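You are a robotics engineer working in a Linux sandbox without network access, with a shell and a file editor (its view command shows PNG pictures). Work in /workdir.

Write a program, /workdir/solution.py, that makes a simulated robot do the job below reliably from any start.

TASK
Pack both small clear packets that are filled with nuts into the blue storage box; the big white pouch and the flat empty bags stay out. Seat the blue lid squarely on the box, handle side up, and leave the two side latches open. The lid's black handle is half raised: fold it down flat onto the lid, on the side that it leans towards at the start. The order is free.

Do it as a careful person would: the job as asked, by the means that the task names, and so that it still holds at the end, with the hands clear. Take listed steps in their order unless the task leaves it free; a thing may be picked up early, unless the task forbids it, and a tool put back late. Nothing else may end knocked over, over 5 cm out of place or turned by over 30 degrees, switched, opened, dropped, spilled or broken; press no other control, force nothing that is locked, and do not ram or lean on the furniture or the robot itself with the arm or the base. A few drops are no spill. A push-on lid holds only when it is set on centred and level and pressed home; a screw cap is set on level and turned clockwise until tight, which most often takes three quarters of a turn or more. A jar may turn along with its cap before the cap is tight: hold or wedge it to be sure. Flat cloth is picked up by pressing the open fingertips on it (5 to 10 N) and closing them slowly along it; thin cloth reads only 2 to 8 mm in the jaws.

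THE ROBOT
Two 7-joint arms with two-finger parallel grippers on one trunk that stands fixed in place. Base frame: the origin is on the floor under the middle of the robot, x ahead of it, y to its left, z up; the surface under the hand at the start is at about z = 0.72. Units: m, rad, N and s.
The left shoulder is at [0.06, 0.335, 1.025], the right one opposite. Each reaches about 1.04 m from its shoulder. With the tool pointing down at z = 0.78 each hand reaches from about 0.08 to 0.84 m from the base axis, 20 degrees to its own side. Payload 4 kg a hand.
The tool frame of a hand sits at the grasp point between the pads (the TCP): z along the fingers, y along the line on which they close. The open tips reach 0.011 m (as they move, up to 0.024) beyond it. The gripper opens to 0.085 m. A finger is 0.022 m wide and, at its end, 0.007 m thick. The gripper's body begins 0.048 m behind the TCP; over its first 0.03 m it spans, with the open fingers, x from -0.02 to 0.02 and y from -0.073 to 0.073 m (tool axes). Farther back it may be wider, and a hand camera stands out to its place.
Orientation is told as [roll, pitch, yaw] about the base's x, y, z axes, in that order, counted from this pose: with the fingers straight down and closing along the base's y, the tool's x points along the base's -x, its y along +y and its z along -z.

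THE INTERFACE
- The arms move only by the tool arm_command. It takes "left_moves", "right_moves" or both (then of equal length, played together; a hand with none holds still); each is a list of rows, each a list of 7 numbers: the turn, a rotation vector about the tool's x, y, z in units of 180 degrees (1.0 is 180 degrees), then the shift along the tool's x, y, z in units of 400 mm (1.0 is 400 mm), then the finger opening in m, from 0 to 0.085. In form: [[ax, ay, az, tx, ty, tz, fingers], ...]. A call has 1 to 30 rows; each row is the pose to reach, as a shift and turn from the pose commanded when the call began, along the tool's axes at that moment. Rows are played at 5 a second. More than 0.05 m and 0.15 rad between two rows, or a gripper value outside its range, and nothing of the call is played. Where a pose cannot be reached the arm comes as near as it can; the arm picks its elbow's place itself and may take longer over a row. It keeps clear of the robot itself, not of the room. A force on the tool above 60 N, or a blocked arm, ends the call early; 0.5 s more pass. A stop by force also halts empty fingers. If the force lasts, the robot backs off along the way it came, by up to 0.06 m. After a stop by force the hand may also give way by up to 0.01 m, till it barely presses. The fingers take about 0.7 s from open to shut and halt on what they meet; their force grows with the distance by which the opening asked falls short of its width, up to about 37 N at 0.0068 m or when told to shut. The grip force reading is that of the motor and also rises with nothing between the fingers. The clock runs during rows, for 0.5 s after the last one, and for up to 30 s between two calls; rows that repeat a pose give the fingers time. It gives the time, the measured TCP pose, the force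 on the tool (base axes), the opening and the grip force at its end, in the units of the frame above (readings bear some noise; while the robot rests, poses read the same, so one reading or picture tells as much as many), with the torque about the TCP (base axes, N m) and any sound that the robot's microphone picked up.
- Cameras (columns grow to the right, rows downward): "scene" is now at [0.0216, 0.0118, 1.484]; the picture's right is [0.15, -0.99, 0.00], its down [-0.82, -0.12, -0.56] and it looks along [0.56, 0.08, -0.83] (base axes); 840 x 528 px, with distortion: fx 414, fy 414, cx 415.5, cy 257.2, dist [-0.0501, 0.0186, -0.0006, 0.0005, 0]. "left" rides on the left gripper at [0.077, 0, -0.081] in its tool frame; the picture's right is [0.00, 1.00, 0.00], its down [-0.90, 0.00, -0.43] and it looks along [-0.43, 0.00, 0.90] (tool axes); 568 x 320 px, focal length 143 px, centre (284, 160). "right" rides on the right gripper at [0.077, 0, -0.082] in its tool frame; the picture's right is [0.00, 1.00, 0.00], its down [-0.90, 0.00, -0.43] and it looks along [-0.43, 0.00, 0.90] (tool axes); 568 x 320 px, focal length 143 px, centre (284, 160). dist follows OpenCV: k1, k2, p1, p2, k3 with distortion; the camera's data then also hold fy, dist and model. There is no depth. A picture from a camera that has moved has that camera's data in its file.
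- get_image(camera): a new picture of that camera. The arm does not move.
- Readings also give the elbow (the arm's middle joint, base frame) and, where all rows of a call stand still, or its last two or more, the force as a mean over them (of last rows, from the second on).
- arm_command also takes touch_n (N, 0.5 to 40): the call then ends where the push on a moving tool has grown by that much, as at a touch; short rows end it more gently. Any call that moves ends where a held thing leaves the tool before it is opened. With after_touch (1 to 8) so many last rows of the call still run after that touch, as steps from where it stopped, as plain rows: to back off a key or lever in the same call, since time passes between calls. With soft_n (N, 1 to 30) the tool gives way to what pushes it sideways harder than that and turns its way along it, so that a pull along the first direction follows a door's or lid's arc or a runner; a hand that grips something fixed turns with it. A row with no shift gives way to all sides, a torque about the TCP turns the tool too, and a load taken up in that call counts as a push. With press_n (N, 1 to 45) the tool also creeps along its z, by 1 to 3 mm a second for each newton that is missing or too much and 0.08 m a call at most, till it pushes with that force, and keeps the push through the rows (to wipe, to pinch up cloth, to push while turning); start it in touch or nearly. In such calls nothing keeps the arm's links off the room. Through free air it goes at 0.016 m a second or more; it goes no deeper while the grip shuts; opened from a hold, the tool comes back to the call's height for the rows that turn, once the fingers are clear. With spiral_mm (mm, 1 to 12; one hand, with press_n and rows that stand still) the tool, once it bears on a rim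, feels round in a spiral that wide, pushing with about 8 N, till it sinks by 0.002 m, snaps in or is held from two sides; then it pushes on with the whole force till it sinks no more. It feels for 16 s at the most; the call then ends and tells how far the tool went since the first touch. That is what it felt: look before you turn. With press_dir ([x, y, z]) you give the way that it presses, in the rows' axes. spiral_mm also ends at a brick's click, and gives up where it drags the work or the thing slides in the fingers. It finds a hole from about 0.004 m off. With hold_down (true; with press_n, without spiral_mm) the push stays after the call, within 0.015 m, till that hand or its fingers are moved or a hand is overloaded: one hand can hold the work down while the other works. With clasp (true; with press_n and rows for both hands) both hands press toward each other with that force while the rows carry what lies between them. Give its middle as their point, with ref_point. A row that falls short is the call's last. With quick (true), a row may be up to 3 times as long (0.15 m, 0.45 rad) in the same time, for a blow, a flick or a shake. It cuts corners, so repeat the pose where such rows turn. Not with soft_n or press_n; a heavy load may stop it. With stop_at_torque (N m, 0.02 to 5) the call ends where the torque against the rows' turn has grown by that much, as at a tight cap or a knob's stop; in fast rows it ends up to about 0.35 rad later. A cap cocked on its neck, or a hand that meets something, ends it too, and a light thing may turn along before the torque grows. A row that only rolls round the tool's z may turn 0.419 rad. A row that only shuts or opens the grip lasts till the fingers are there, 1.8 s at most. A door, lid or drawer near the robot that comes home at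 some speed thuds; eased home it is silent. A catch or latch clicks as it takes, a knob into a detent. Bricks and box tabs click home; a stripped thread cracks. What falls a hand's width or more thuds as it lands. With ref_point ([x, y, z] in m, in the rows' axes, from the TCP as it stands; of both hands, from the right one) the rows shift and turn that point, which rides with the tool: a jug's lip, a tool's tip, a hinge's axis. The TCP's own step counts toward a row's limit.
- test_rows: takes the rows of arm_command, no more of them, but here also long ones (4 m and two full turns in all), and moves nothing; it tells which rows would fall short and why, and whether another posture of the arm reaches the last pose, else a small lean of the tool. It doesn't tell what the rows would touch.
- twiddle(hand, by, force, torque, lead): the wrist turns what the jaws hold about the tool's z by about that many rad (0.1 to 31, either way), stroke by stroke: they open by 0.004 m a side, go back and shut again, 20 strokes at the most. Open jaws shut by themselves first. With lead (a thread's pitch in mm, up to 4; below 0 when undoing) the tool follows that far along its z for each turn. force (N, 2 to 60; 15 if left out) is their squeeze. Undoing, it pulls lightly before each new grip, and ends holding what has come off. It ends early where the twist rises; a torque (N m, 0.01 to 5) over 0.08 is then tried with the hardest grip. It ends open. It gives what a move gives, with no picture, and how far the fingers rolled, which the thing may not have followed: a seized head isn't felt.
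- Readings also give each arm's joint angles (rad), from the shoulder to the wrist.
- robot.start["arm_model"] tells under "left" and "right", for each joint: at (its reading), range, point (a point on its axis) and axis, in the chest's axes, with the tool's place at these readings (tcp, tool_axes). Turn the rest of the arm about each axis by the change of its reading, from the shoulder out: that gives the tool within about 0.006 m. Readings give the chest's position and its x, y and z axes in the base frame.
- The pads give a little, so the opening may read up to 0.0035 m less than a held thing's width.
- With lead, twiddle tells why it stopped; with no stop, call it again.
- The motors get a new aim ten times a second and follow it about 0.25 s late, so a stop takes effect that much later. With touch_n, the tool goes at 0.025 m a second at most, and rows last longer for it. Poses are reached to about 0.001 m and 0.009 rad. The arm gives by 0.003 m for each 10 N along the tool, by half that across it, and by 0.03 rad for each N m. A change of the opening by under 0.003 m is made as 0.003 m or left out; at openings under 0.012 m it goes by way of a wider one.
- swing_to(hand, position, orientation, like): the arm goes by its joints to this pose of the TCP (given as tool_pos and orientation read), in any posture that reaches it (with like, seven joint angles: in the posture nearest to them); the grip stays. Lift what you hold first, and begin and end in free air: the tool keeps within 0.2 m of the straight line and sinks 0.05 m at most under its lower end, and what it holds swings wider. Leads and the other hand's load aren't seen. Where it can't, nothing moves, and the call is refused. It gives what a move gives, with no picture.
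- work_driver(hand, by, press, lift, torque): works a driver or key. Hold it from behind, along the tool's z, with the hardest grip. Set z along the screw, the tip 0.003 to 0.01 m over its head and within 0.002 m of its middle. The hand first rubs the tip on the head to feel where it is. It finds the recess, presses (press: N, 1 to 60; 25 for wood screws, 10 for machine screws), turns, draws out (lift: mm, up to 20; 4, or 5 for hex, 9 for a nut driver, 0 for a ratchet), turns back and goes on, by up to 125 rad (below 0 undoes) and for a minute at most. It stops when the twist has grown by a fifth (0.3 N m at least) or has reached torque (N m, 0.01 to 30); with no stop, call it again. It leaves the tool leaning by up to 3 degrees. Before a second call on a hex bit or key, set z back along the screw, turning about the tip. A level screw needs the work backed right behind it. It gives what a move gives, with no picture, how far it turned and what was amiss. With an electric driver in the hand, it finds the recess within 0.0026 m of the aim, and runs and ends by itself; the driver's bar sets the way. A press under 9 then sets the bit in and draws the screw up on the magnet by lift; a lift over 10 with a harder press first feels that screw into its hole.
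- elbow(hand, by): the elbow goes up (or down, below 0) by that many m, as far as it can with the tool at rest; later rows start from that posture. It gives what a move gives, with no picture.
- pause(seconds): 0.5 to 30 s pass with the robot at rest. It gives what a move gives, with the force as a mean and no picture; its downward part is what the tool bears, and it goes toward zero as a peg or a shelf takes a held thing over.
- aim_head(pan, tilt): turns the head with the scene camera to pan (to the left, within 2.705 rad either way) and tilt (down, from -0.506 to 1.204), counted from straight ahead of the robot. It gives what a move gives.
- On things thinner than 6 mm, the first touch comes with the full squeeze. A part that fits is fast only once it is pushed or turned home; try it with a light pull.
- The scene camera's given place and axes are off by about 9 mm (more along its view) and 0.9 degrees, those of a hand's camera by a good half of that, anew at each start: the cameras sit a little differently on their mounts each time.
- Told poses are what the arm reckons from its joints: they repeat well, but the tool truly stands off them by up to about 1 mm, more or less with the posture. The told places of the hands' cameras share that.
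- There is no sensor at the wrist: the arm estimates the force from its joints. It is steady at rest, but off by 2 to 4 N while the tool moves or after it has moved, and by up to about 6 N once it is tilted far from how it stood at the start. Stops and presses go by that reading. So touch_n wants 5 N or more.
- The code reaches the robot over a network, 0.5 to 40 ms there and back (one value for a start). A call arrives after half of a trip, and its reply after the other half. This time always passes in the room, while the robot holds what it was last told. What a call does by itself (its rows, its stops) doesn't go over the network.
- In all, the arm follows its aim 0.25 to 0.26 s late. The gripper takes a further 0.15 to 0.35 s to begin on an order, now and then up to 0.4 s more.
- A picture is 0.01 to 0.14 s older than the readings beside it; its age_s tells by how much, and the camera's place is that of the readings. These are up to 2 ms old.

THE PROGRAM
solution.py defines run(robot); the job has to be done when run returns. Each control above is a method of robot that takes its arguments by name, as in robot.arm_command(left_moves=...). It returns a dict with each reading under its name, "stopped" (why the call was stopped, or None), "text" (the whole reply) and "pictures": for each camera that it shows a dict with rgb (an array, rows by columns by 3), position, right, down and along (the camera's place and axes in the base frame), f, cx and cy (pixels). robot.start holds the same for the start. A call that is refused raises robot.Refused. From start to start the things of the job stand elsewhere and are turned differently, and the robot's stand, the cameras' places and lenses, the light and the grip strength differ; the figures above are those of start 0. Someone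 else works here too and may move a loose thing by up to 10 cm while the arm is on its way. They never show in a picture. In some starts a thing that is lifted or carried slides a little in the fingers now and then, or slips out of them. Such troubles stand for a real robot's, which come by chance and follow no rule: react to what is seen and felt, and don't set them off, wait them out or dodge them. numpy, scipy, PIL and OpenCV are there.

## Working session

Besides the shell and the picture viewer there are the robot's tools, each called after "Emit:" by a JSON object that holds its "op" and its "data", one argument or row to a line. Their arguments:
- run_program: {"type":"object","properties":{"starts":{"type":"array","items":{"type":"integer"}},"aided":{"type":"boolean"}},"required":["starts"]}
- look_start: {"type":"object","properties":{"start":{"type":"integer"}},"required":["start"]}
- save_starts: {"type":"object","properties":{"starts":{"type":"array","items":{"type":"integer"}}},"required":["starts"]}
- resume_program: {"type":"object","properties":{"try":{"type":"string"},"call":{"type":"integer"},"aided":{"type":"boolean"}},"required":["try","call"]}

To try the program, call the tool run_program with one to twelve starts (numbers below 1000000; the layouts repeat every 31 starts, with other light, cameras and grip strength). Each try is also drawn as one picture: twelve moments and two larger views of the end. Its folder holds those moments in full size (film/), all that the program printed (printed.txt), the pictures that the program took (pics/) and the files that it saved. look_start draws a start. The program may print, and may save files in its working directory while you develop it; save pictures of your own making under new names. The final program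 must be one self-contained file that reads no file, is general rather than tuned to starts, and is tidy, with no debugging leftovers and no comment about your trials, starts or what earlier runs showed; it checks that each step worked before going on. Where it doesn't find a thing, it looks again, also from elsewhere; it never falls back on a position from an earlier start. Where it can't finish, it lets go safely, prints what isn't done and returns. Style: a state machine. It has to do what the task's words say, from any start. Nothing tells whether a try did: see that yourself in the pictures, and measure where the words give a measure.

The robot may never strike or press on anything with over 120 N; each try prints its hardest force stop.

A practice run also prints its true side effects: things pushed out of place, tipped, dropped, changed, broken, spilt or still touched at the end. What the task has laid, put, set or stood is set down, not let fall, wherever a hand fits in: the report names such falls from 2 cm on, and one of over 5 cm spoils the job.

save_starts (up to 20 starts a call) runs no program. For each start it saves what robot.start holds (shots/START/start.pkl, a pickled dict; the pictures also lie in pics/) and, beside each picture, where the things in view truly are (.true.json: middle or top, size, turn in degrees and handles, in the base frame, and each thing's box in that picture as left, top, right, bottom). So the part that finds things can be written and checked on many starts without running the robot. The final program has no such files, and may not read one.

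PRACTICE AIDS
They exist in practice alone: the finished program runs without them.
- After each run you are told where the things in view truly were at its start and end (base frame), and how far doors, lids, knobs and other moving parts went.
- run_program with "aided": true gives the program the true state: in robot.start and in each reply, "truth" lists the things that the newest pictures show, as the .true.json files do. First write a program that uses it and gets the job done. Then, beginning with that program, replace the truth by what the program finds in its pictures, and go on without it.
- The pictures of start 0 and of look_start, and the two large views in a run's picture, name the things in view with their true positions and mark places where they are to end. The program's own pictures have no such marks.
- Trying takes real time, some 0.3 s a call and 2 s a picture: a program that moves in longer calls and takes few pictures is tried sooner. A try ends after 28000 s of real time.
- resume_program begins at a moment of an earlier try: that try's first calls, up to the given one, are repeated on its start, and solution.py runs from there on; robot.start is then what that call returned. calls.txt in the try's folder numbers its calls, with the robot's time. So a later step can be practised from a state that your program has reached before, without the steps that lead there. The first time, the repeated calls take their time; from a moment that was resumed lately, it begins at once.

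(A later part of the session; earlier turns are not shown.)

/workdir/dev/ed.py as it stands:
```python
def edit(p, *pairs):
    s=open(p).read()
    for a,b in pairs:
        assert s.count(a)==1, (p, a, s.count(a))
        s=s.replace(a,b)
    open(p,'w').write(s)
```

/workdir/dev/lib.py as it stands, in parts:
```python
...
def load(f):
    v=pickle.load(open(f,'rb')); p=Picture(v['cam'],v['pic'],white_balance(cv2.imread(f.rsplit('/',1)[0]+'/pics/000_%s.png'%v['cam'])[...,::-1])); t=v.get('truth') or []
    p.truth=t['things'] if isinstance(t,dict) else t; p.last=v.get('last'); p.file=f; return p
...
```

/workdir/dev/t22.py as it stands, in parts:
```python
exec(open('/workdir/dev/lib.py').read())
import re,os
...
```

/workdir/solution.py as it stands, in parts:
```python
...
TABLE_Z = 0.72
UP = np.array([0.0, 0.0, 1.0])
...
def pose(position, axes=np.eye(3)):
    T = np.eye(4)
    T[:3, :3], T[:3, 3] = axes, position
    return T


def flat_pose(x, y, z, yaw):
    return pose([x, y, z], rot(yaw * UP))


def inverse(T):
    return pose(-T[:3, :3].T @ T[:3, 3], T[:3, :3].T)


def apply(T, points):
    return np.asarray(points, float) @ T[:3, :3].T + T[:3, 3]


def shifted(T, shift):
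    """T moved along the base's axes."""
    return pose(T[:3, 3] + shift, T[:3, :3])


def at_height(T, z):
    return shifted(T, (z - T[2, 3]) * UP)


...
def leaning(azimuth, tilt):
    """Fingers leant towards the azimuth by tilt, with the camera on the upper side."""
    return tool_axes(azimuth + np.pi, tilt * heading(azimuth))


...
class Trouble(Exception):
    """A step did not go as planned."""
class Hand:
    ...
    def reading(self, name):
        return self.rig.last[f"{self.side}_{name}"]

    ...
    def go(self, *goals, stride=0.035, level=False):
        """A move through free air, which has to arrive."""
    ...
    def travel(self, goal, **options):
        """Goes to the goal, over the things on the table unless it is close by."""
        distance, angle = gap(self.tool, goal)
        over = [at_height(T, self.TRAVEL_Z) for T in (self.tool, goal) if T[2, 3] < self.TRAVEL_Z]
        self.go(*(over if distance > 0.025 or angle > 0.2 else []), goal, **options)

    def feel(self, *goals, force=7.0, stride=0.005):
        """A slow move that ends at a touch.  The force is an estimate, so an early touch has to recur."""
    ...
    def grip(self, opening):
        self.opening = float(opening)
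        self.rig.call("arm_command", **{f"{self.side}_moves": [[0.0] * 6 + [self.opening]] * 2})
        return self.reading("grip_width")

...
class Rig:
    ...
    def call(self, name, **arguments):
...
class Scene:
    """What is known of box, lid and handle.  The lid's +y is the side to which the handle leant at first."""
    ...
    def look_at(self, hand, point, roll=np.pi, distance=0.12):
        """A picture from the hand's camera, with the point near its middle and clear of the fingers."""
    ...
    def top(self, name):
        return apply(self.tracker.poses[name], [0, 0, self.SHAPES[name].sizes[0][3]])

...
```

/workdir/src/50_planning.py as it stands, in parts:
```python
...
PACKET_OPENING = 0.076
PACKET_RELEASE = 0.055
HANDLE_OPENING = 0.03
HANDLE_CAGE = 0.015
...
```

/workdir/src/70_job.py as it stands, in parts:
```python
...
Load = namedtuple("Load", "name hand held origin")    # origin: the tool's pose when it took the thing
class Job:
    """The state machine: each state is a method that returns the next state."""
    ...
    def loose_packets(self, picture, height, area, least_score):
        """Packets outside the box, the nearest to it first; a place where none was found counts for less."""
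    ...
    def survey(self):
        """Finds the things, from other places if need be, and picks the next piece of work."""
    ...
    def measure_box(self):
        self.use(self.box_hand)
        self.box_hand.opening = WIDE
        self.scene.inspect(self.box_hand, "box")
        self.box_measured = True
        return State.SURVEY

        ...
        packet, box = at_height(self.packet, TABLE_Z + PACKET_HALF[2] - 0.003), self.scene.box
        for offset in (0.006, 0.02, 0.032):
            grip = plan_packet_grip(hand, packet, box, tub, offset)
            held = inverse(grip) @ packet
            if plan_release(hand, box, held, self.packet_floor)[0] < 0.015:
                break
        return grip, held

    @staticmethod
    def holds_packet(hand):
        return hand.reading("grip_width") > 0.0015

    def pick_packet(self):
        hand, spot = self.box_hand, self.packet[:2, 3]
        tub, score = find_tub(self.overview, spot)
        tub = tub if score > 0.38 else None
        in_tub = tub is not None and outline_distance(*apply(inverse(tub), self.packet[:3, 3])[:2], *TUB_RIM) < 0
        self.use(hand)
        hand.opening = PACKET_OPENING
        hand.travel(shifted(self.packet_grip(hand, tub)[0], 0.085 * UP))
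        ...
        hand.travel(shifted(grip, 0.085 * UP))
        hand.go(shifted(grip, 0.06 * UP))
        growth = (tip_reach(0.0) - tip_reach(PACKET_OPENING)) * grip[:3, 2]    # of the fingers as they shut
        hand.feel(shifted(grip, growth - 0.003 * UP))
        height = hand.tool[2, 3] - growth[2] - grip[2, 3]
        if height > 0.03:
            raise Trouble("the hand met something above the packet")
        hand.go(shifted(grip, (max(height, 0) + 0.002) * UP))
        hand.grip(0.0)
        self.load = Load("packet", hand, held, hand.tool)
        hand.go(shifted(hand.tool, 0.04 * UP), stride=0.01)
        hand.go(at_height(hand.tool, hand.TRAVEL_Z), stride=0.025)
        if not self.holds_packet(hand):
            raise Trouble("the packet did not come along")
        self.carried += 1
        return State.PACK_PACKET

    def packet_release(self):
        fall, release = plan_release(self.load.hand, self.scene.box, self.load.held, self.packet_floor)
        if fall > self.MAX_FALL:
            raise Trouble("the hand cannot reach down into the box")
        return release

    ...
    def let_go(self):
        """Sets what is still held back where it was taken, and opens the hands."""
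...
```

Emit:
{"op": "resume_program", "data": {
  "try": "028_start13",
  "call": 17,
  "aided": true
}}

```text
start 13: the program ran to its end; ended at 83 s after 42 calls; force stops 0; side effects: none; picture: runs/031_start13/film.png
truly, at the start (base frame, m): nut packet middle [0.601, 0.239, 0.75], turned -90.0 degrees; storage box middle [0.751, 0.239, 0.78], turned -90.0 degrees; nut packet middle [0.475, 0.142, 0.73], turned 6.0 degrees; storage box lid middle [0.929, -0.07, 0.73], turned 140.0 degrees; storage box handle middle [0.919, -0.082, 0.759], turned to 54.8 degrees (shut 0.0, open 180.0); small zip bag middle [0.53, -0.158, 0.722]; small zip bag middle [0.535, -0.048, 0.722]; small zip bag middle [0.532, -0.268, 0.722]; torn zip bag middle [0.625, -0.158, 0.722]; clear tub middle [0.601, 0.239, 0.747], turned -90.0 degrees; small zip bag middle [0.522, 0.434, 0.722]; left box latch middle [0.751, 0.372, 0.82], turned to 80.0 degrees (shut 0.0, open 80.0); spoon middle [0.646, 0.42, 0.769], turned 94.0 degrees; bowl middle [0.644, 0.453, 0.756], turned -90.0 degrees; right box latch middle [0.751, 0.105, 0.82], turned to 80.0 degrees (shut 0.0, open 80.0)
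truly, at the end (base frame, m): nut packet middle [0.602, 0.239, 0.738]; storage box middle [0.751, 0.239, 0.78], turned -90.0 degrees; nut packet middle [0.475, 0.142, 0.73], turned 6.0 degrees; storage box lid middle [0.929, -0.07, 0.73], turned 140.0 degrees; storage box handle middle [0.919, -0.082, 0.759], turned to 54.8 degrees (shut 0.0, open 180.0); clear tub middle [0.6, 0.24, 0.747], turned -90.0 degrees; left box latch middle [0.751, 0.372, 0.82], turned to 80.0 degrees (shut 0.0, open 80.0); right box latch middle [0.751, 0.105, 0.82], turned to 80.0 degrees (shut 0.0, open 80.0); spoon middle [0.646, 0.42, 0.769], turned 94.0 degrees; small zip bag middle [0.522, 0.434, 0.722]; bowl middle [0.644, 0.453, 0.756], turned -90.0 degrees; small zip bag middle [0.774, 0.432, 0.722]; small zip bag middle [0.775, 0.442, 0.725]; small zip bag middle [0.535, -0.048, 0.722]; flour scoop middle [0.55, -0.53, 0.736], turned -86.0 degrees; kitchen scale tare button middle [0.624, -0.415, 0.739], slid to -0.0 (shut 0.0, open 0.002)
truly, parts that move: storage box handle turns from 0 (shut) to 180 (open) degrees: 54.8 at the start, 54.8 to 54.8 on the way, 54.8 at the end; left box latch turns from 0 (shut) to 80 (open) degrees: 80 at the start, 80 to 80 on the way, 80 at the end; right box latch turns from 0 (shut) to 80 (open) degrees: 80 at the start, 80 to 80 on the way, 80 at the end; kitchen scale tare button slides from 0 (shut) to 2 (open) mm: -0 at the start, -0 to -0 on the way, -0 at the end
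0.050 w0.0506 g1.0 [[-0.012, -0.001, 0.016]] up w0.0506 g0.3 [[-0.01, -0.0, 0.018]] None
0.040 w0.0390 g1.0 [[-0.011, -0.001, 0.017]] up w0.0390 g0.4 [[-0.011, -0.002, 0.018]] None
0.030 w0.0294 g1.8 [[-0.011, -0.001, 0.018]] up w0.0294 g1.6 [[-0.011, -0.0, 0.019]] None
0.022 w0.0198 g1.6 [[-0.011, -0.0, 0.017]] up w0.0198 g1.6 [[-0.011, -0.0, 0.018]] None
0.015 w0.0128 g2.7 [[-0.01, -0.001, 0.017]] up w0.0128 g2.2 [[-0.01, -0.001, 0.019]] None
0.010 w0.0070 g3.6 [[-0.011, -0.001, 0.015]] up w0.0070 g3.5 [[-0.01, -0.001, 0.015]] None
open w0.0550 g0.1 [[-0.012, -0.0, 0.016]]
left w0.0550 g0.1 [[-0.0, -0.002, 0.076]]
0.04 0.0403 0.1; 0.03 0.0304 0.0; 0.022 0.0224 0.0; 0.015 0.0154 0.0; 0.01 0.0102 0.1;
```

Emit:
{"op": "resume_program", "data": {
  "try": "028_start5",
  "call": 37,
  "aided": true
}}

```text
start 5: the program ran to its end; ended at 142 s after 42 calls; force stops 0; side effects: none; picture: runs/032_start5/film.png
truly, at the start (base frame, m): nut packet middle [0.651, 0.189, 0.75], turned -90.0 degrees; storage box middle [0.971, 0.128, 0.78], turned 177.0 degrees; nut packet middle [0.425, 0.001, 0.73], turned 106.0 degrees; storage box lid middle [0.98, -0.153, 0.73], turned -9.0 degrees; storage box handle middle [0.983, -0.138, 0.759], turned to 54.8 degrees (shut 0.0, open 180.0); small zip bag middle [0.58, -0.208, 0.722]
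truly, at the end (base frame, m): storage box middle [0.971, 0.128, 0.78], turned 177.0 degrees; nut packet middle [0.422, 0.002, 0.73]; storage box lid middle [0.98, -0.153, 0.73], turned -9.0 degrees; storage box handle middle [0.983, -0.138, 0.759], turned to 54.8 degrees (shut 0.0, open 180.0); small zip bag middle [0.585, -0.098, 0.722]; clear tub middle [0.65, 0.189, 0.747], turned -90.0 degrees; small zip bag middle [0.58, -0.208, 0.722]; torn zip bag middle [0.675, -0.208, 0.722]; flour scoop middle [0.6, -0.58, 0.736], turned -86.0 degrees; small zip bag middle [0.582, -0.318, 0.722]; small zip bag middle [0.572, 0.384, 0.722]; kitchen scale tare button middle [0.674, -0.465, 0.739], slid to -0.0 (shut 0.0, open 0.002)
truly, parts that move: storage box handle turns from 0 (shut) to 180 (open) degrees: 54.8 at the start, 54.8 to 54.8 on the way, 54.8 at the end; kitchen scale tare button slides from 0 (shut) to 2 (open) mm: -0 at the start, -0 to -0 on the way, -0 at the end; right box latch turns from 0 (shut) to 80 (open) degrees: 80 at the start, 80 to 80 on the way, 80 at the end; left box latch turns from 0 (shut) to 80 (open) degrees: 80 at the start, 80 to 80 on the way, 80 at the end
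0.050 w0.0505 g0.4 [[-0.034, 0.001, 0.018]] up w0.0505 g0.2 [[-0.032, 0.001, 0.03]] None
0.040 w0.0384 g0.7 [[-0.033, 0.0, 0.018]] up w0.0384 g0.7 [[-0.033, -0.001, 0.029]] None
0.030 w0.0289 g0.7 [[-0.033, -0.001, 0.017]] up w0.0289 g0.1 [[-0.032, -0.001, 0.027]] None
0.022 w0.0194 g0.9 [[-0.034, -0.001, 0.018]] up w0.0186 g1.2 [[-0.033, -0.0, 0.025]] None
0.015 w0.0144 g1.3 [[-0.034, -0.001, 0.017]] up w0.0144 g0.7 [[-0.033, 0.0, 0.023]] None
0.010 w0.0091 g1.5 [[-0.033, -0.0, 0.017]] up w0.0091 g1.5 [[-0.033, -0.001, 0.022]] None
open w0.0551 g0.0 [[-0.035, 0.0, 0.017]]
left w0.0551 g0.0 [[-0.035, 0.001, 0.078]]
0.04 0.0399 0.1; 0.03 0.03 0.2; 0.022 0.022 0.0; 0.015 0.0152 0.0; 0.01 0.0099 0.0;
```

```bash
cd /workdir; python - <<'EOF'
import sys; sys.path.insert(0,'/workdir/dev')
from ed import edit
edit('src/50_planning.py',("PACKET_RELEASE = 0.055\n","PACKET_PINCH = 0.01        # holds a packet without crushing it\nPACKET_RELEASE = 0.055\n"))
edit('src/70_job.py',
("""        hand.grip(0.0)
        self.load = Load("packet",""","""        hand.grip(PACKET_PINCH)
        self.load = Load("packet","""),
('''    @staticmethod
    def holds_packet(hand):
        return hand.reading("grip_width") > 0.0015
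''','''    def holds_packet(self, hand):
        """A packet is soft, so it shows only as a small force on the fingers."""
        return np.mean([self.rig.call("pause", seconds=0.5)[f"{hand.side}_grasp_force"] for _ in range(3)]) > 0.6
'''))
EOF
cat > dev/x_cycle.py <<'EOF'

import time
def run(robot):
    job = Job(robot); rig = job.rig; rng = np.random.default_rng(int(robot.start['left_tool_pos'][0] * 1e4)); log = open('log.txt', 'w')
    def P(*a): print(*a, file=log, flush=True)
    def packets(cam='left'):
        t = robot.get_image(camera=cam)['truth']; t = t['things'] if isinstance(t, dict) else t
        return [np.array(x['centre']) for x in t if x['name'] == 'nut packet']
    hp = Job.holds_packet; forces = []
    def holds(self, hand):
        f = np.mean([rig.call("pause", seconds=0.5)[f"{hand.side}_grasp_force"] for _ in range(3)]); forces.append(f)
        P('   f %.2f w %.4f' % (f, hand.reading('grip_width'))); return f > 0.6
    Job.holds_packet = holds
    rig.call("aim_head", pan=0.0, tilt=0.85); job.survey(); job.measure_box()
    n = cling = trouble = 0; t0 = time.time()
    for k in range(30):
        try:
            job.survey(); hand = job.box_hand
            found = job.loose_packets(job.overview, 0.02, Scene.TABLE, 0.62)
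            job.packet = found[-1] if k != 29 else found[0]
            job.pick_packet(); held = job.load.held
            job.scene.look_at(hand, job.scene.top("box"))
            rel = job.packet_release(); hand.go(at_height(rel, hand.TRAVEL_Z))
            near = [p for p in packets() if p[2] > 0.8]
            P(k, 'carried', np.round(held[:3, 3], 3), [np.round(apply(inverse(hand.tool), p), 3) for p in near])
            if not job.holds_packet(hand): raise Trouble('lost, truly %s' % bool(near))
            place = flat_pose(rng.uniform(0.33, 0.43), rng.uniform(0.0, 0.2), TABLE_Z + 0.012, 0)
            T = pose(place[:3, 3], leaning(rng.uniform(-1.0, 1.0), rng.uniform(0, 0.2))); T = shifted(T, -T[:3, :3] @ held[:3, 3])
            hand.travel(shifted(T, 0.06 * UP)); hand.feel(T); hand.grip(PACKET_RELEASE); job.load = None
            hand.go(shifted(hand.tool, 0.03 * UP), stride=0.01); hand.go(shifted(hand.tool, 0.03 * UP))
            z = [p[2] for p in packets() if np.linalg.norm(p[:2] - place[:2, 3]) < 0.08]; n += 1
            P(k, 'released', z)
            if z and max(z) > 0.76: cling += 1; P('CLING')
        except Trouble as e:
            trouble += 1; P(k, 'TROUBLE', e); job.dead_ends = []
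            try: job.let_go()
            except Trouble as e: P('again', e)
        except IndexError: P(k, 'none found'); break
    print('n', n, 'cling', cling, 'trouble', trouble, 'forces', np.round(np.percentile(forces, [0, 5, 10, 50, 100]), 2))
EOF
cat src/[0-9]*.py dev/x_cycle.py > solution.py
```

```text
(no output)
```

Emit:
{"op": "run_program", "data": {
  "starts": [5,13,10,22,7,20],
  "aided": true
}}

```text
start 5: the program ran to its end; ended at 570 s after 267 calls; force stops 0; side effects: nut packet is still touched; nut packet is still touched; nut packet was dropped, not set down; nut packet was let fall 11 cm into its place; picture: runs/033_start5/film.png
truly, at the start (base frame, m): nut packet middle [0.651, 0.189, 0.75], turned -90.0 degrees; storage box middle [0.971, 0.128, 0.78], turned 177.0 degrees; nut packet middle [0.425, 0.001, 0.73], turned 106.0 degrees; storage box lid middle [0.98, -0.153, 0.73], turned -9.0 degrees; storage box handle middle [0.983, -0.138, 0.759], turned to 54.8 degrees (shut 0.0, open 180.0); small zip bag middle [0.58, -0.208, 0.722]
truly, at the end (base frame, m): nut packet middle [0.449, 0.188, 0.96]; storage box middle [0.971, 0.128, 0.78], turned 177.0 degrees; storage box lid middle [0.98, -0.153, 0.73], turned -9.0 degrees; storage box handle middle [0.983, -0.138, 0.759], turned to 54.8 degrees (shut 0.0, open 180.0); clear tub middle [0.651, 0.189, 0.747], turned -90.0 degrees; small zip bag middle [0.572, 0.384, 0.722]; flour scoop middle [0.6, -0.58, 0.736], turned -86.0 degrees; small zip bag middle [0.585, -0.098, 0.722]; spoon middle [0.696, 0.37, 0.769], turned 94.0 degrees; bowl middle [0.694, 0.403, 0.756], turned -90.0 degrees; right box latch middle [0.838, 0.135, 0.82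], turned to 80.0 degrees (shut 0.0, open 80.0); kitchen scale tare button middle [0.674, -0.465, 0.739], slid to -0.0 (shut 0.0, open 0.002); small zip bag middle [0.582, -0.318, 0.722]
truly, parts that move: storage box handle turns from 0 (shut) to 180 (open) degrees: 54.8 at the start, 54.8 to 54.8 on the way, 54.8 at the end; kitchen scale tare button slides from 0 (shut) to 2 (open) mm: -0 at the start, -0 to -0 on the way, -0 at the end; right box latch turns from 0 (shut) to 80 (open) degrees: 80 at the start, 80 to 80 on the way, 80 at the end; left box latch turns from 0 (shut) to 80 (open) degrees: 80 at the start, 80 to 80 on the way, 80 at the end
n 5 cling 0 trouble 6 forces [0.03 0.07 0.07 0.67 3.17]

start 13: the program ran to its end; ended at 467 s after 230 calls; force stops 0; side effects: none; picture: runs/033_start13/film.png
truly, at the start (base frame, m): nut packet middle [0.601, 0.239, 0.75], turned -90.0 degrees; storage box middle [0.751, 0.239, 0.78], turned -90.0 degrees; nut packet middle [0.475, 0.142, 0.73], turned 6.0 degrees; storage box lid middle [0.929, -0.07, 0.73], turned 140.0 degrees; storage box handle middle [0.919, -0.082, 0.759], turned to 54.8 degrees (shut 0.0, open 180.0); small zip bag middle [0.53, -0.158, 0.722]; small zip bag middle [0.535, -0.048, 0.722]; small zip bag middle [0.532, -0.268, 0.722]; torn zip bag middle [0.625, -0.158, 0.722]; clear tub middle [0.601, 0.239, 0.747], turned -90.0 degrees; small zip bag middle [0.522, 0.434, 0.722]; left box latch middle [0.751, 0.372, 0.82], turned to 80.0 degrees (shut 0.0, open 80.0); spoon middle [0.646, 0.42, 0.769], turned 94.0 degrees; bowl middle [0.644, 0.453, 0.756], turned -90.0 degrees; right box latch middle [0.751, 0.105, 0.82], turned to 80.0 degrees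 (shut 0.0, open 80.0)
truly, at the end (base frame, m): nut packet middle [0.419, 0.141, 0.734]; storage box middle [0.751, 0.239, 0.78], turned -90.0 degrees; nut packet middle [0.369, 0.029, 0.733]; storage box lid middle [0.929, -0.07, 0.73], turned 140.0 degrees; storage box handle middle [0.919, -0.082, 0.759], turned to 54.8 degrees (shut 0.0, open 180.0); clear tub middle [0.601, 0.237, 0.747], turned -90.0 degrees; right box latch middle [0.751, 0.105, 0.82], turned to 80.0 degrees (shut 0.0, open 80.0); flour scoop middle [0.55, -0.53, 0.736], turned -86.0 degrees; small zip bag middle [0.535, -0.048, 0.722]; small zip bag middle [0.522, 0.434, 0.722]; left box latch middle [0.751, 0.372, 0.82], turned to 80.0 degrees (shut 0.0, open 80.0); spoon middle [0.646, 0.42, 0.769], turned 94.0 degrees; kitchen scale tare button middle [0.624, -0.415, 0.739], slid to -0.0 (shut 0.0, open 0.002); bowl middle [0.644, 0.453, 0.756], turned -90.0 degrees; small zip bag middle [0.53, -0.158, 0.722]; torn zip bag middle [0.625, -0.158, 0.722]
truly, parts that move: storage box handle turns from 0 (shut) to 180 (open) degrees: 54.8 at the start, 54.8 to 54.8 on the way, 54.8 at the end; left box latch turns from 0 (shut) to 80 (open) degrees: 80 at the start, 80 to 80 on the way, 80 at the end; right box latch turns from 0 (shut) to 80 (open) degrees: 80 at the start, 80 to 80 on the way, 80 at the end; kitchen scale tare button slides from 0 (shut) to 2 (open) mm: -0 at the start, -0 to -0 on the way, -0 at the end
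n 8 cling 0 trouble 0 forces [0.87 0.99 1.07 2.27 4.9 ]

start 10: the program ran to its end; ended at 617 s after 304 calls; force stops 0; side effects: clear tub was pushed out of place; clear tub is still touched; nut packet is still touched; picture: runs/033_start10/film.png
truly, at the start (base frame, m): nut packet middle [0.651, 0.139, 0.75], turned -90.0 degrees; storage box middle [0.801, 0.139, 0.78], turned -90.0 degrees; nut packet middle [0.371, 0.158, 0.73], turned -39.0 degrees; storage box lid middle [0.98, -0.139, 0.73], turned -164.0 degrees; storage box handle middle [0.984, -0.154, 0.759], turned to 54.8 degrees (shut 0.0, open 180.0)
truly, at the end (base frame, m): nut packet middle [0.349, 0.161, 0.732]; storage box middle [0.832, 0.141, 0.78], turned -89.0 degrees; nut packet middle [0.371, 0.574, 0.989]; storage box lid middle [0.98, -0.139, 0.73], turned -164.0 degrees; storage box handle middle [0.984, -0.154, 0.759], turned to 54.8 degrees (shut 0.0, open 180.0); clear tub middle [0.338, 0.554, 0.971], turned 150.0 degrees; flour scoop middle [0.6, -0.63, 0.736], turned -86.0 degrees; kitchen scale tare button middle [0.674, -0.515, 0.739], slid to -0.0 (shut 0.0, open 0.002); small zip bag middle [0.582, -0.368, 0.722]; small zip bag middle [0.572, 0.334, 0.722]
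truly, parts that move: storage box handle turns from 0 (shut) to 180 (open) degrees: 54.8 at the start, 54.8 to 54.8 on the way, 54.8 at the end; kitchen scale tare button slides from 0 (shut) to 2 (open) mm: -0 at the start, -0 to -0 on the way, -0 at the end; left box latch turns from 0 (shut) to 80 (open) degrees: 80 at the start, 80 to 80 on the way, 80 at the end; right box latch turns from 0 (shut) to 80 (open) degrees: 80 at the start, 80 to 80 on the way, 80 at the end
n 10 cling 0 trouble 1 forces [0.33 0.56 1.09 2.25 4.33]

start 22: the program ran to its end; ended at 1536 s after 764 calls; force stops 0; side effects: nut packet is still touched; picture: runs/033_start22/film.png
truly, at the start (base frame, m): nut packet middle [0.601, 0.139, 0.75], turned -90.0 degrees; storage box middle [0.938, 0.161, 0.78], turned -17.0 degrees; nut packet middle [0.451, -0.123, 0.73], turned 176.0 degrees; storage box lid middle [0.931, -0.235, 0.73], turned 10.0 degrees; storage box handle middle [0.929, -0.22, 0.759], turned to 54.8 degrees (shut 0.0, open 180.0); clear tub middle [0.601, 0.139, 0.747], turned -90.0 degrees; small zip bag middle [0.53, -0.258, 0.722]; small zip bag middle [0.522, 0.334, 0.722]; small zip bag middle [0.535, -0.148, 0.722]; small zip bag middle [0.532, -0.368, 0.722]; spoon middle [0.646, 0.32, 0.769], turned 94.0 degrees; bowl middle [0.644, 0.353, 0.756], turned -90.0 degrees; torn zip bag middle [0.625, -0.258, 0.722]; left box latch middle [0.81, 0.199, 0.82], turned to 80.0 degrees (shut 0.0, open 80.0)
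truly, at the end (base frame, m): nut packet middle [0.45, 0.187, 0.957]; storage box middle [0.938, 0.161, 0.78], turned -17.0 degrees; nut packet middle [0.791, 0.308, 0.736]; storage box lid middle [0.931, -0.235, 0.73], turned 10.0 degrees; storage box handle middle [0.929, -0.22, 0.759], turned to 54.8 degrees (shut 0.0, open 180.0); clear tub middle [0.601, 0.138, 0.747], turned -90.0 degrees; small zip bag middle [0.522, 0.334, 0.722]; flour scoop middle [0.55, -0.63, 0.736], turned -86.0 degrees; spoon middle [0.646, 0.32, 0.769], turned 94.0 degrees; bowl middle [0.644, 0.353, 0.756], turned -90.0 degrees; kitchen scale tare button middle [0.624, -0.515, 0.739], slid to -0.0 (shut 0.0, open 0.002); left box latch middle [0.81, 0.199, 0.82], turned to 80.0 degrees (shut 0.0, open 80.0); small zip bag middle [0.532, -0.368, 0.722]; small zip bag middle [0.535, -0.148, 0.722]; small zip bag middle [0.774, 0.332, 0.722]; small zip bag middle [0.775, 0.342, 0.725]
truly, parts that move: storage box handle turns from 0 (shut) to 180 (open) degrees: 54.8 at the start, 54.8 to 54.8 on the way, 54.8 at the end; left box latch turns from 0 (shut) to 80 (open) degrees: 80 at the start, 80 to 80 on the way, 80 at the end; kitchen scale tare button slides from 0 (shut) to 2 (open) mm: -0 at the start, -0 to -0 on the way, -0 at the end; right box latch turns from 0 (shut) to 80 (open) degrees: 80 at the start, 80 to 80 on the way, 80 at the end
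n 20 cling 0 trouble 9 forces [0.03 0.04 0.1  0.95 2.77]

start 7: the program ran to its end; ended at 1530 s after 803 calls; force stops 0; side effects: nut packet was dropped, not set down; nut packet was let fall 18 cm into its place; picture: runs/033_start7/film.png
truly, at the start (base frame, m): nut packet middle [0.601, 0.089, 0.75], turned -90.0 degrees; storage box middle [0.751, 0.089, 0.78], turned -90.0 degrees; nut packet middle [0.291, -0.14, 0.73], turned -77.0 degrees; storage box lid middle [0.923, -0.237, 0.73], turned 150.0 degrees; storage box handle middle [0.915, -0.251, 0.759], turned to 54.8 degrees (shut 0.0, open 180.0); small zip bag middle [0.535, -0.198, 0.722]; small zip bag middle [0.53, -0.308, 0.722]
truly, at the end (base frame, m): nut packet middle [0.346, 0.007, 0.732]; storage box middle [0.751, 0.089, 0.78], turned -90.0 degrees; nut packet middle [0.537, 0.308, 0.73]; storage box lid middle [0.923, -0.237, 0.73], turned 150.0 degrees; storage box handle middle [0.915, -0.251, 0.759], turned to 54.8 degrees (shut 0.0, open 180.0); small zip bag middle [0.543, 0.299, 0.722]; spoon middle [0.646, 0.27, 0.769], turned 94.0 degrees; bowl middle [0.644, 0.303, 0.756], turned -90.0 degrees; clear tub middle [0.6, 0.089, 0.747], turned -90.0 degrees; left box latch middle [0.751, 0.222, 0.82], turned to 80.0 degrees (shut 0.0, open 80.0); flour scoop middle [0.55, -0.68, 0.736], turned -86.0 degrees; small zip bag middle [0.532, -0.418, 0.722]; kitchen scale tare button middle [0.624, -0.565, 0.739], slid to -0.0 (shut 0.0, open 0.002); nut pouch middle [0.688, 0.482, 0.736]; small zip bag middle [0.775, 0.292, 0.725]; small zip bag middle [0.774, 0.282, 0.722]
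truly, parts that move: storage box handle turns from 0 (shut) to 180 (open) degrees: 54.8 at the start, 54.8 to 54.8 on the way, 54.8 at the end; kitchen scale tare button slides from 0 (shut) to 2 (open) mm: -0 at the start, -0 to -0 on the way, -0 at the end; left box latch turns from 0 (shut) to 80 (open) degrees: 80 at the start, 80 to 80 on the way, 80 at the end; right box latch turns from 0 (shut) to 80 (open) degrees: 80 at the start, 80 to 80 on the way, 80 at the end
n 27 cling 0 trouble 3 forces [0.03 0.07 0.67 2.27 4.53]

start 20: the program ran to its end; ended at 711 s after 355 calls; force stops 0; side effects: none; picture: runs/033_start20/film.png
truly, at the start (base frame, m): nut packet middle [0.601, 0.089, 0.75], turned -90.0 degrees; storage box middle [0.84, 0.064, 0.78], turned 2.0 degrees; nut packet middle [0.276, 0.237, 0.73], turned -87.0 degrees; storage box lid middle [0.899, -0.242, 0.73], turned 124.0 degrees; storage box handle middle [0.886, -0.251, 0.759], turned to 54.8 degrees (shut 0.0, open 180.0)
truly, at the end (base frame, m): nut packet middle [0.36, 0.185, 0.733]; storage box middle [0.84, 0.064, 0.78], turned 2.0 degrees; nut packet middle [0.41, 0.003, 0.733]; storage box lid middle [0.899, -0.242, 0.73], turned 124.0 degrees; storage box handle middle [0.886, -0.251, 0.759], turned to 54.8 degrees (shut 0.0, open 180.0); clear tub middle [0.6, 0.088, 0.747], turned -90.0 degrees; small zip bag middle [0.522, 0.284, 0.722]; left box latch middle [0.707, 0.06, 0.82], turned to 80.0 degrees (shut 0.0, open 80.0); spoon middle [0.646, 0.27, 0.769], turned 94.0 degrees; bowl middle [0.644, 0.303, 0.756], turned -90.0 degrees; flour scoop middle [0.55, -0.68, 0.736], turned -86.0 degrees; small zip bag middle [0.532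, -0.418, 0.722]; kitchen scale tare button middle [0.624, -0.565, 0.739], slid to -0.0 (shut 0.0, open 0.002); small zip bag middle [0.774, 0.282, 0.722]; small zip bag middle [0.775, 0.292, 0.725]; small zip bag middle [0.53, -0.308, 0.722]
truly, parts that move: storage box handle turns from 0 (shut) to 180 (open) degrees: 54.8 at the start, 54.8 to 54.8 on the way, 54.8 at the end; kitchen scale tare button slides from 0 (shut) to 2 (open) mm: -0 at the start, -0 to -0 on the way, -0 at the end; left box latch turns from 0 (shut) to 80 (open) degrees: 80 at the start, 80 to 80 on the way, 80 at the end; right box latch turns from 0 (shut) to 80 (open) degrees: 80 at the start, 80 to 80 on the way, 80 at the end
n 12 cling 0 trouble 1 forces [0.27 0.48 0.72 1.43 4.03]
```

```bash
cd /workdir; ls; wc -l src/*.py; cat src/70_job.py
```

```text
__pycache__
build.sh
dev
pics
runs
shots
solution.py
src
start0
summ.py
  137 src/10_geometry.py
  164 src/20_hand.py
  215 src/30_vision.py
   29 src/35_handle.py
  109 src/40_packets.py
  188 src/50_planning.py
  141 src/60_scene.py
  410 src/70_job.py
 1393 total
# ---------------------------------------------------------------- the job

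class State(Enum):
    SURVEY = auto()
    MEASURE_BOX = auto()
    PICK_PACKET = auto()
    PACK_PACKET = auto()
    CHECK_BOX = auto()
    PICK_LID = auto()
    REST_LID = auto()
    SEAT_LID = auto()
    CHECK_LID = auto()
    LEAN_HANDLE = auto()
    FOLD_HANDLE = auto()
    RECOVER = auto()
    GIVE_UP = auto()
    DONE = auto()


Load = namedtuple("Load", "name hand held origin")    # origin: the tool's pose when it took the thing


class Job:
    """The state machine: each state is a method that returns the next state."""

    PACKETS = 2
    POSSIBLE, LIKELY, SURE = 0.45, 0.62, 0.7    # scores of a packet's sighting
    MAX_FALL = 0.046
    CARRY_Z = TABLE_Z + 0.18       # of the lid's foot
    FLAT, LEANING, STEEP = np.radians([8, 50, 66])    # angles of the handle
    MAX_FOLDS = 5
    MAX_TROUBLES = 12
    MAX_STEPS = 90

    def __init__(self, robot):
        self.rig = Rig(robot)
        self.scene = Scene(self.rig)
        self.load = self.packet = self.lid_target = self.overview = None
        self.dead_ends = []
        self.carried = self.packed = self.folds = self.troubles = 0
        self.box_measured = self.lid_rested = self.seated = False

    def run(self):
        state = State.SURVEY
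        self.rig.call("aim_head", pan=0.0, tilt=0.85)
        for step in itertools.count():
            try:
                state = getattr(self, state.name.lower())()
            except Trouble as trouble:
                print(f"{state.name}: {trouble}")
                self.troubles += 1
                state = State.RECOVER
            if state is State.DONE:
                return
            if self.troubles > self.MAX_TROUBLES or step > self.MAX_STEPS:
                state = State.GIVE_UP

    @property
    def box_hand(self):
        """The hand that is nearer to the box."""
        return min(self.rig.hands, key=lambda hand: np.linalg.norm(self.scene.box[:3, 3] - hand.shoulder))

    def use(self, hand):
        """Takes the other hand out of the way."""
        for other in self.rig.hands:
            if other is not hand:
                other.park()

    def loose_packets(self, picture, height, area, least_score):
        """Packets outside the box, the nearest to it first; a place where none was found counts for less."""
        found = []
        for place, score in find_packets(picture, TABLE_Z + height, *area):
            score -= 0.15 * sum(gap(place, other)[0] < 0.03 for other in self.dead_ends)
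            distance = outline_distance(*apply(inverse(self.scene.box), place[:3, 3])[:2], *BOX_FOOT)
            if score > least_score and distance > 0:
                found.append((distance + (score < self.SURE), place))
        return [place for _, place in sorted(found, key=lambda entry: entry[0])]

    def survey(self):
        """Finds the things, from other places if need be, and picks the next piece of work."""
        scene, missing, packets = self.scene, {"box", "lid"}, []
        all_packed = self.packed >= self.PACKETS
        for picture in scene.overviews():
            if picture.camera == "scene":
                self.overview = picture
            if "lid" in missing and scene.locate(picture, "lid", scene.TABLE):
                missing -= {"lid", "box"} if scene.lid_up() else {"lid"}
            before = scene.box
            if "box" in missing and scene.locate(picture, "box", scene.TABLE):
                missing.remove("box")
                self.box_measured &= gap(before, scene.box)[0] < 0.003
            packets = packets or self.loose_packets(picture, 0.02, scene.TABLE, self.SURE if all_packed else self.LIKELY)
            if not missing and (packets or all_packed or not self.box_measured):
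                break
        if missing:
            raise Trouble(f"the {' and the '.join(sorted(missing))} cannot be found")
        if scene.lid_up():
            return State.CHECK_LID
        if not self.box_measured:
            return State.MEASURE_BOX
        if packets:
            self.packet = packets[0]
            return State.PICK_PACKET
        if all_packed:
            return State.PICK_LID
        if self.carried > self.packed:    # a packet that is nowhere outside may have slipped into the box
            return State.CHECK_BOX
        raise Trouble("a packet cannot be found")

    def measure_box(self):
        self.use(self.box_hand)
        self.box_hand.opening = WIDE
        self.scene.inspect(self.box_hand, "box")
        self.box_measured = True
        return State.SURVEY

    # -- the packets

    @property
    def packet_floor(self):
        """The height on which the next packet will lie."""
        return TABLE_Z + BOX_FLOOR + 0.012 * min(self.packed, 1)

    def packet_grip(self, hand, tub):
        """Grips the packet as near its middle as still lets the hand set it down in the box."""
        packet, box = at_height(self.packet, TABLE_Z + PACKET_HALF[2] - 0.003), self.scene.box
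        for offset in (0.006, 0.02, 0.032):
            grip = plan_packet_grip(hand, packet, box, tub, offset)
            held = inverse(grip) @ packet
            if plan_release(hand, box, held, self.packet_floor)[0] < 0.015:
                break
        return grip, held

    def holds_packet(self, hand):
        """A packet is soft, so it shows only as a small force on the fingers."""
        return np.mean([self.rig.call("pause", seconds=0.5)[f"{hand.side}_grasp_force"] for _ in range(3)]) > 0.6

    def pick_packet(self):
        hand, spot = self.box_hand, self.packet[:2, 3]
        tub, score = find_tub(self.overview, spot)
        tub = tub if score > 0.38 else None
        in_tub = tub is not None and outline_distance(*apply(inverse(tub), self.packet[:3, 3])[:2], *TUB_RIM) < 0
        self.use(hand)
        hand.opening = PACKET_OPENING
        hand.travel(shifted(self.packet_grip(hand, tub)[0], 0.085 * UP))
        picture = self.scene.picture(hand.side)
        seen = self.loose_packets(picture, 0.025 if in_tub else 0.01, (spot, (0.03, 0.03)), self.POSSIBLE)
        if not seen:
            self.dead_ends.append(self.packet)
            raise Trouble("the packet is not where it was")
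        self.packet = seen[0]
        grip, held = self.packet_grip(hand, tub)
        hand.travel(shifted(grip, 0.085 * UP))
        hand.go(shifted(grip, 0.06 * UP))
        growth = (tip_reach(0.0) - tip_reach(PACKET_OPENING)) * grip[:3, 2]    # of the fingers as they shut
        hand.feel(shifted(grip, growth - 0.003 * UP))
        height = hand.tool[2, 3] - growth[2] - grip[2, 3]
        if height > 0.03:
            raise Trouble("the hand met something above the packet")
        hand.go(shifted(grip, (max(height, 0) + 0.002) * UP))
        hand.grip(PACKET_PINCH)
        self.load = Load("packet", hand, held, hand.tool)
        hand.go(shifted(hand.tool, 0.04 * UP), stride=0.01)
        hand.go(at_height(hand.tool, hand.TRAVEL_Z), stride=0.025)
        if not self.holds_packet(hand):
            raise Trouble("the packet did not come along")
        self.carried += 1
        return State.PACK_PACKET

    def packet_release(self):
        fall, release = plan_release(self.load.hand, self.scene.box, self.load.held, self.packet_floor)
        if fall > self.MAX_FALL:
            raise Trouble("the hand cannot reach down into the box")
        return release

    def pack_packet(self):
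        hand, scene = self.load.hand, self.scene
        scene.update(scene.look_at(hand, scene.top("box")), "box")
        if not self.holds_packet(hand):
            raise Trouble("the packet was lost on the way")
        release = self.packet_release()
        hand.go(at_height(release, hand.TRAVEL_Z), at_height(release, hand.TRAVEL_Z - 0.03))
        hand.feel(release)
        if hand.tool[2, 3] > release[2, 3] + 0.015:
            raise Trouble("the way into the box was not free")
        hand.grip(PACKET_RELEASE)
        self.load = None
        hand.go(shifted(hand.tool, 0.03 * UP), stride=0.01)
        hand.go(at_height(hand.tool, hand.TRAVEL_Z))
        return State.CHECK_BOX

    def check_box(self):
        """Counts a packet as packed, if the box has stayed in its place and nuts are to be seen in it."""
        hand, scene = self.box_hand, self.scene
        hand.opening = WIDE
        picture = scene.look_at(hand, scene.top("box"))
        if scene.update(picture, "box") > 0.02:
            raise Trouble("the box has moved")
        if nuts_in_box(picture, scene.box) < 0.01:
            raise Trouble("no packet is to be seen in the box")
        self.packed += 1
        return State.SURVEY

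    # -- the lid

    def lid_plan(self, hands):
        """Straight onto the box where one grip suits both ends, else by way of a rest on the table."""
        lid, angle, box = self.scene.lid, self.scene.handle, self.scene.box
        direct = plan_lid_grip(hands, lid, angle, box, [] if self.scene.lid_up() else seats_on(box))
        if direct.cost < (np.inf if self.lid_rested else 0.6):
            return direct
        plans = [direct._replace(cost=direct.cost + 0.5)]
        for place in resting_places(self.overview, yaw_of(box)):
            for seat in seats_on(box):
                rest = flat_pose(*place[:3, 3], yaw_of(seat))
                first = plan_lid_grip(hands, lid, angle, box, [rest])
                second = plan_lid_grip(self.rig.hands, rest, angle, box, [seat])
                plans.append(first._replace(cost=max(first.cost, second.cost) + 0.3 * min(first.cost, second.cost)))
            if any(np.isfinite(plan.cost) for plan in plans[1:]):
                break
        best = min(plans, key=lambda plan: plan.cost)
        if np.isinf(best.cost):
            raise Trouble("the lid's handle is out of reach")
        return best

    def holds_lid(self, hand):
        return 0.005 < hand.reading("grip_width") < 0.016

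    @staticmethod
    def straddle_handle(hand, grip):
        hand.go(nudged(grip, [0, 0, -0.035, 0, 0, 0]))
        hand.feel(grip)
        if apply(inverse(grip), hand.tool[:3, 3])[2] < -0.005:
            raise Trouble("the hand met something on its way to the handle")

    @staticmethod
    def leave_handle(hand):
        hand.grip(HANDLE_OPENING)
        hand.go(nudged(hand.tool, [0, 0, -0.05, 0, 0, 0]), stride=0.015)

    def grip_handle(self, hand, grip):
        self.straddle_handle(hand, grip)
        hand.grip(0.0)
        if not self.holds_lid(hand):
            raise Trouble("the handle is not between the fingers")
        self.load = Load("lid", hand, inverse(hand.tool) @ self.scene.lid, hand.tool)

    def pick_lid(self):
        scene = self.scene
        hand = self.lid_plan(self.rig.hands).hand
        self.use(hand)
        hand.opening = WIDE
        scene.inspect(hand, "lid")
        hand.opening = HANDLE_OPENING
        for _ in range(3):
            plan, angle = self.lid_plan([hand]), scene.handle
            hand.travel(nudged(scene.lid @ inverse(plan.held), [0, 0, -APPROACH, 0, 0, 0]))
            if scene.update(scene.picture(hand.side), "lid") < 0.008:
                scene.handle = angle
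                break
        self.grip_handle(hand, scene.lid @ inverse(plan.held))
        self.lid_target, self.seated = plan.target, False
        clear = shifted(hand.tool, 0.03 * UP + way_out(scene.lid, scene.box))
        hand.go(shifted(hand.tool, 0.03 * UP), clear, stride=0.01)
        hand.go(shifted(clear, max(self.CARRY_Z - scene.lid[2, 3] - 0.03, 0) * UP), stride=0.02)
        self.measure_load()
        return State.SEAT_LID if plan.target[2, 3] > TABLE_Z + 0.05 else State.REST_LID

    def measure_load(self):
        if not self.holds_lid(self.load.hand):
            raise Trouble("the lid slipped out of the fingers")
        self.load = self.load._replace(held=self.scene.measure_held_lid(self.load.hand, self.load.held))

    def holding_at(self, place, height=0.0):
        """The tool's pose that holds the lid so high above a place."""
        return shifted(place, height * UP) @ inverse(self.load.held)

    def carry_lid(self, place):
        hand = self.load.hand
        hand.go(self.holding_at(at_height(place, self.CARRY_Z)), stride=0.024, level=True)
        self.measure_load()

    def release_lid(self):
        hand = self.load.hand
        self.scene.tracker.expect("lid", hand.tool @ self.load.held, [0.005, 0.005, 0.005, 0.03, 0.03, 0.03])
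        self.load = None
        self.leave_handle(hand)

    def rest_lid(self):
        """Sets the lid on the table, turned like the box, where the other grip can take it."""
        hand = self.load.hand
        self.carry_lid(self.lid_target)
        hand.go(self.holding_at(self.lid_target, 0.06), stride=0.02)
        hand.feel(self.holding_at(self.lid_target, -0.001))
        if (hand.tool @ self.load.held)[2, 3] > TABLE_Z + 0.015:
            raise Trouble("something is in the way where the lid should rest")
        self.release_lid()
        self.lid_rested = True
        return State.SURVEY

    def seat_lid(self):
        hand, seat, hover = self.load.hand, self.lid_target, 0.018
        self.lid_rested = False
        self.carry_lid(seat)
        for _ in range(4):
            if hand.slack(self.holding_at(seat, hover)) < 0.006:
                raise Trouble("the lid has turned too far in the fingers")
            hand.go(self.holding_at(seat, hover), stride=0.01)
            self.measure_load()
            seat = min(seats_on(self.scene.box), key=lambda place: gap(place, seat)[1])
            distance, angle = gap(self.scene.lid, shifted(seat, hover * UP))
            if distance < 0.0015 and angle < 0.012:
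                break
        hand.feel(self.holding_at(seat, hover), self.holding_at(seat, -0.002), stride=0.003)
        self.measure_load()
        if not self.scene.lid_seated():
            self.box_measured = False
            raise Trouble("the lid did not go down over the rim")
        self.release_lid()
        return State.CHECK_LID

    def check_lid(self):
        hand = self.box_hand
        self.use(hand)
        hand.opening = WIDE
        self.scene.tracker.expect("lid", self.scene.lid, [0.005, 0.005, 0.005, 0.03, 0.03, 0.03])
        self.scene.inspect(hand, "lid", aslant=self.folds > 0)
        self.seated = self.scene.lid_seated()
        if not self.seated:
            return State.PICK_LID
        if self.scene.handle > self.STEEP:
            return State.LEAN_HANDLE
        if self.scene.handle > self.FLAT * (2 if self.folds > 1 else 1):
            return State.FOLD_HANDLE if self.folds < self.MAX_FOLDS else State.GIVE_UP
        hand.park()
        return State.DONE

    def lean_handle(self):
        """A handle too steep to be pressed down is led back, loose between the fingers, to the side it came from."""
        scene = self.scene
        arc = [scene.lid @ pose(handle_point(angle) - handle_point(self.LEANING))
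               for angle in np.linspace(scene.handle, self.LEANING, 6)]
        cost, hand, held, _ = plan_lid_grip(self.rig.hands, arc[0], self.LEANING, scene.box, arc[-1:])
        if np.isinf(cost):
            raise Trouble("the lid's handle is out of reach")
        grips = [place @ inverse(held) for place in arc]
        self.use(hand)
        hand.opening = HANDLE_OPENING
        hand.travel(nudged(grips[0], [0, 0, -APPROACH, 0, 0, 0]))
        self.straddle_handle(hand, grips[0])
        hand.grip(HANDLE_CAGE)
        hand.feel(*grips[1:], force=10.0)
        self.leave_handle(hand)
        return State.CHECK_LID

    def fold_handle(self):
        """Shut fingertips press the bar down along its arc; each new attempt presses more firmly."""
        hand, lid = self.box_hand, self.scene.lid
        bars = apply(lid, handle_point(np.linspace(self.scene.handle, 0, 8))) + BAR_RADIUS * UP
        bearing = hand.bearing(bars[-1])
        farthest = max(bars, key=lambda bar: np.linalg.norm(bar[:2] - hand.shoulder[:2]))
        axes = least_tilt(hand, lambda tilt: fingertips_on(farthest + 0.01 * UP, bearing, tilt))[:3, :3]
        arc = [fingertips_on(bar, bearing, np.arccos(-axes[2, 2])) for bar in bars]
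        hand.grip(0.0)
        hand.travel(shifted(arc[0], 0.02 * UP))
        self.folds += 1
        force = 12.0 * min(self.folds, 3)
        hand.feel(*arc, shifted(arc[-1], -(0.003 + ARM_GIVE * force) * UP), force=force)
        hand.go(shifted(hand.tool, 0.04 * UP), stride=0.015)
        return State.CHECK_LID

    # -- trouble

    def let_go(self):
        """Sets what is still held back where it was taken, and opens the hands."""
        load = self.load
        if load:
            hand = load.hand
            if load.name == "lid" and self.holds_lid(hand):
                hand.go(at_height(hand.tool, max(hand.tool[2, 3], hand.TRAVEL_Z)), stride=0.02)
                hand.go(at_height(load.origin, hand.TRAVEL_Z), stride=0.024, level=True)
                hand.feel(load.origin)
                self.release_lid()
            elif load.name == "packet":
                hand.go(at_height(hand.tool, hand.TRAVEL_Z))
                if self.holds_packet(hand):
                    hand.travel(shifted(load.origin, 0.04 * UP))
                    hand.feel(load.origin)
                    hand.grip(WIDE)
            self.load = None

    def recover(self):
        self.let_go()
        return State.SURVEY

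    def give_up(self):
        try:
            self.let_go()
            for hand in self.rig.hands:
                hand.park()
        except Trouble as trouble:
            print(f"GIVE_UP: {trouble}")
        undone = [f"{self.PACKETS - self.packed} packet(s) not packed"] * (self.packed < self.PACKETS)
        undone += ["lid not seated"] * (not self.seated) + ["handle not folded"]
        print("Not done:", ", ".join(undone))
        return State.DONE


def run(robot):
    Job(robot).run()
```

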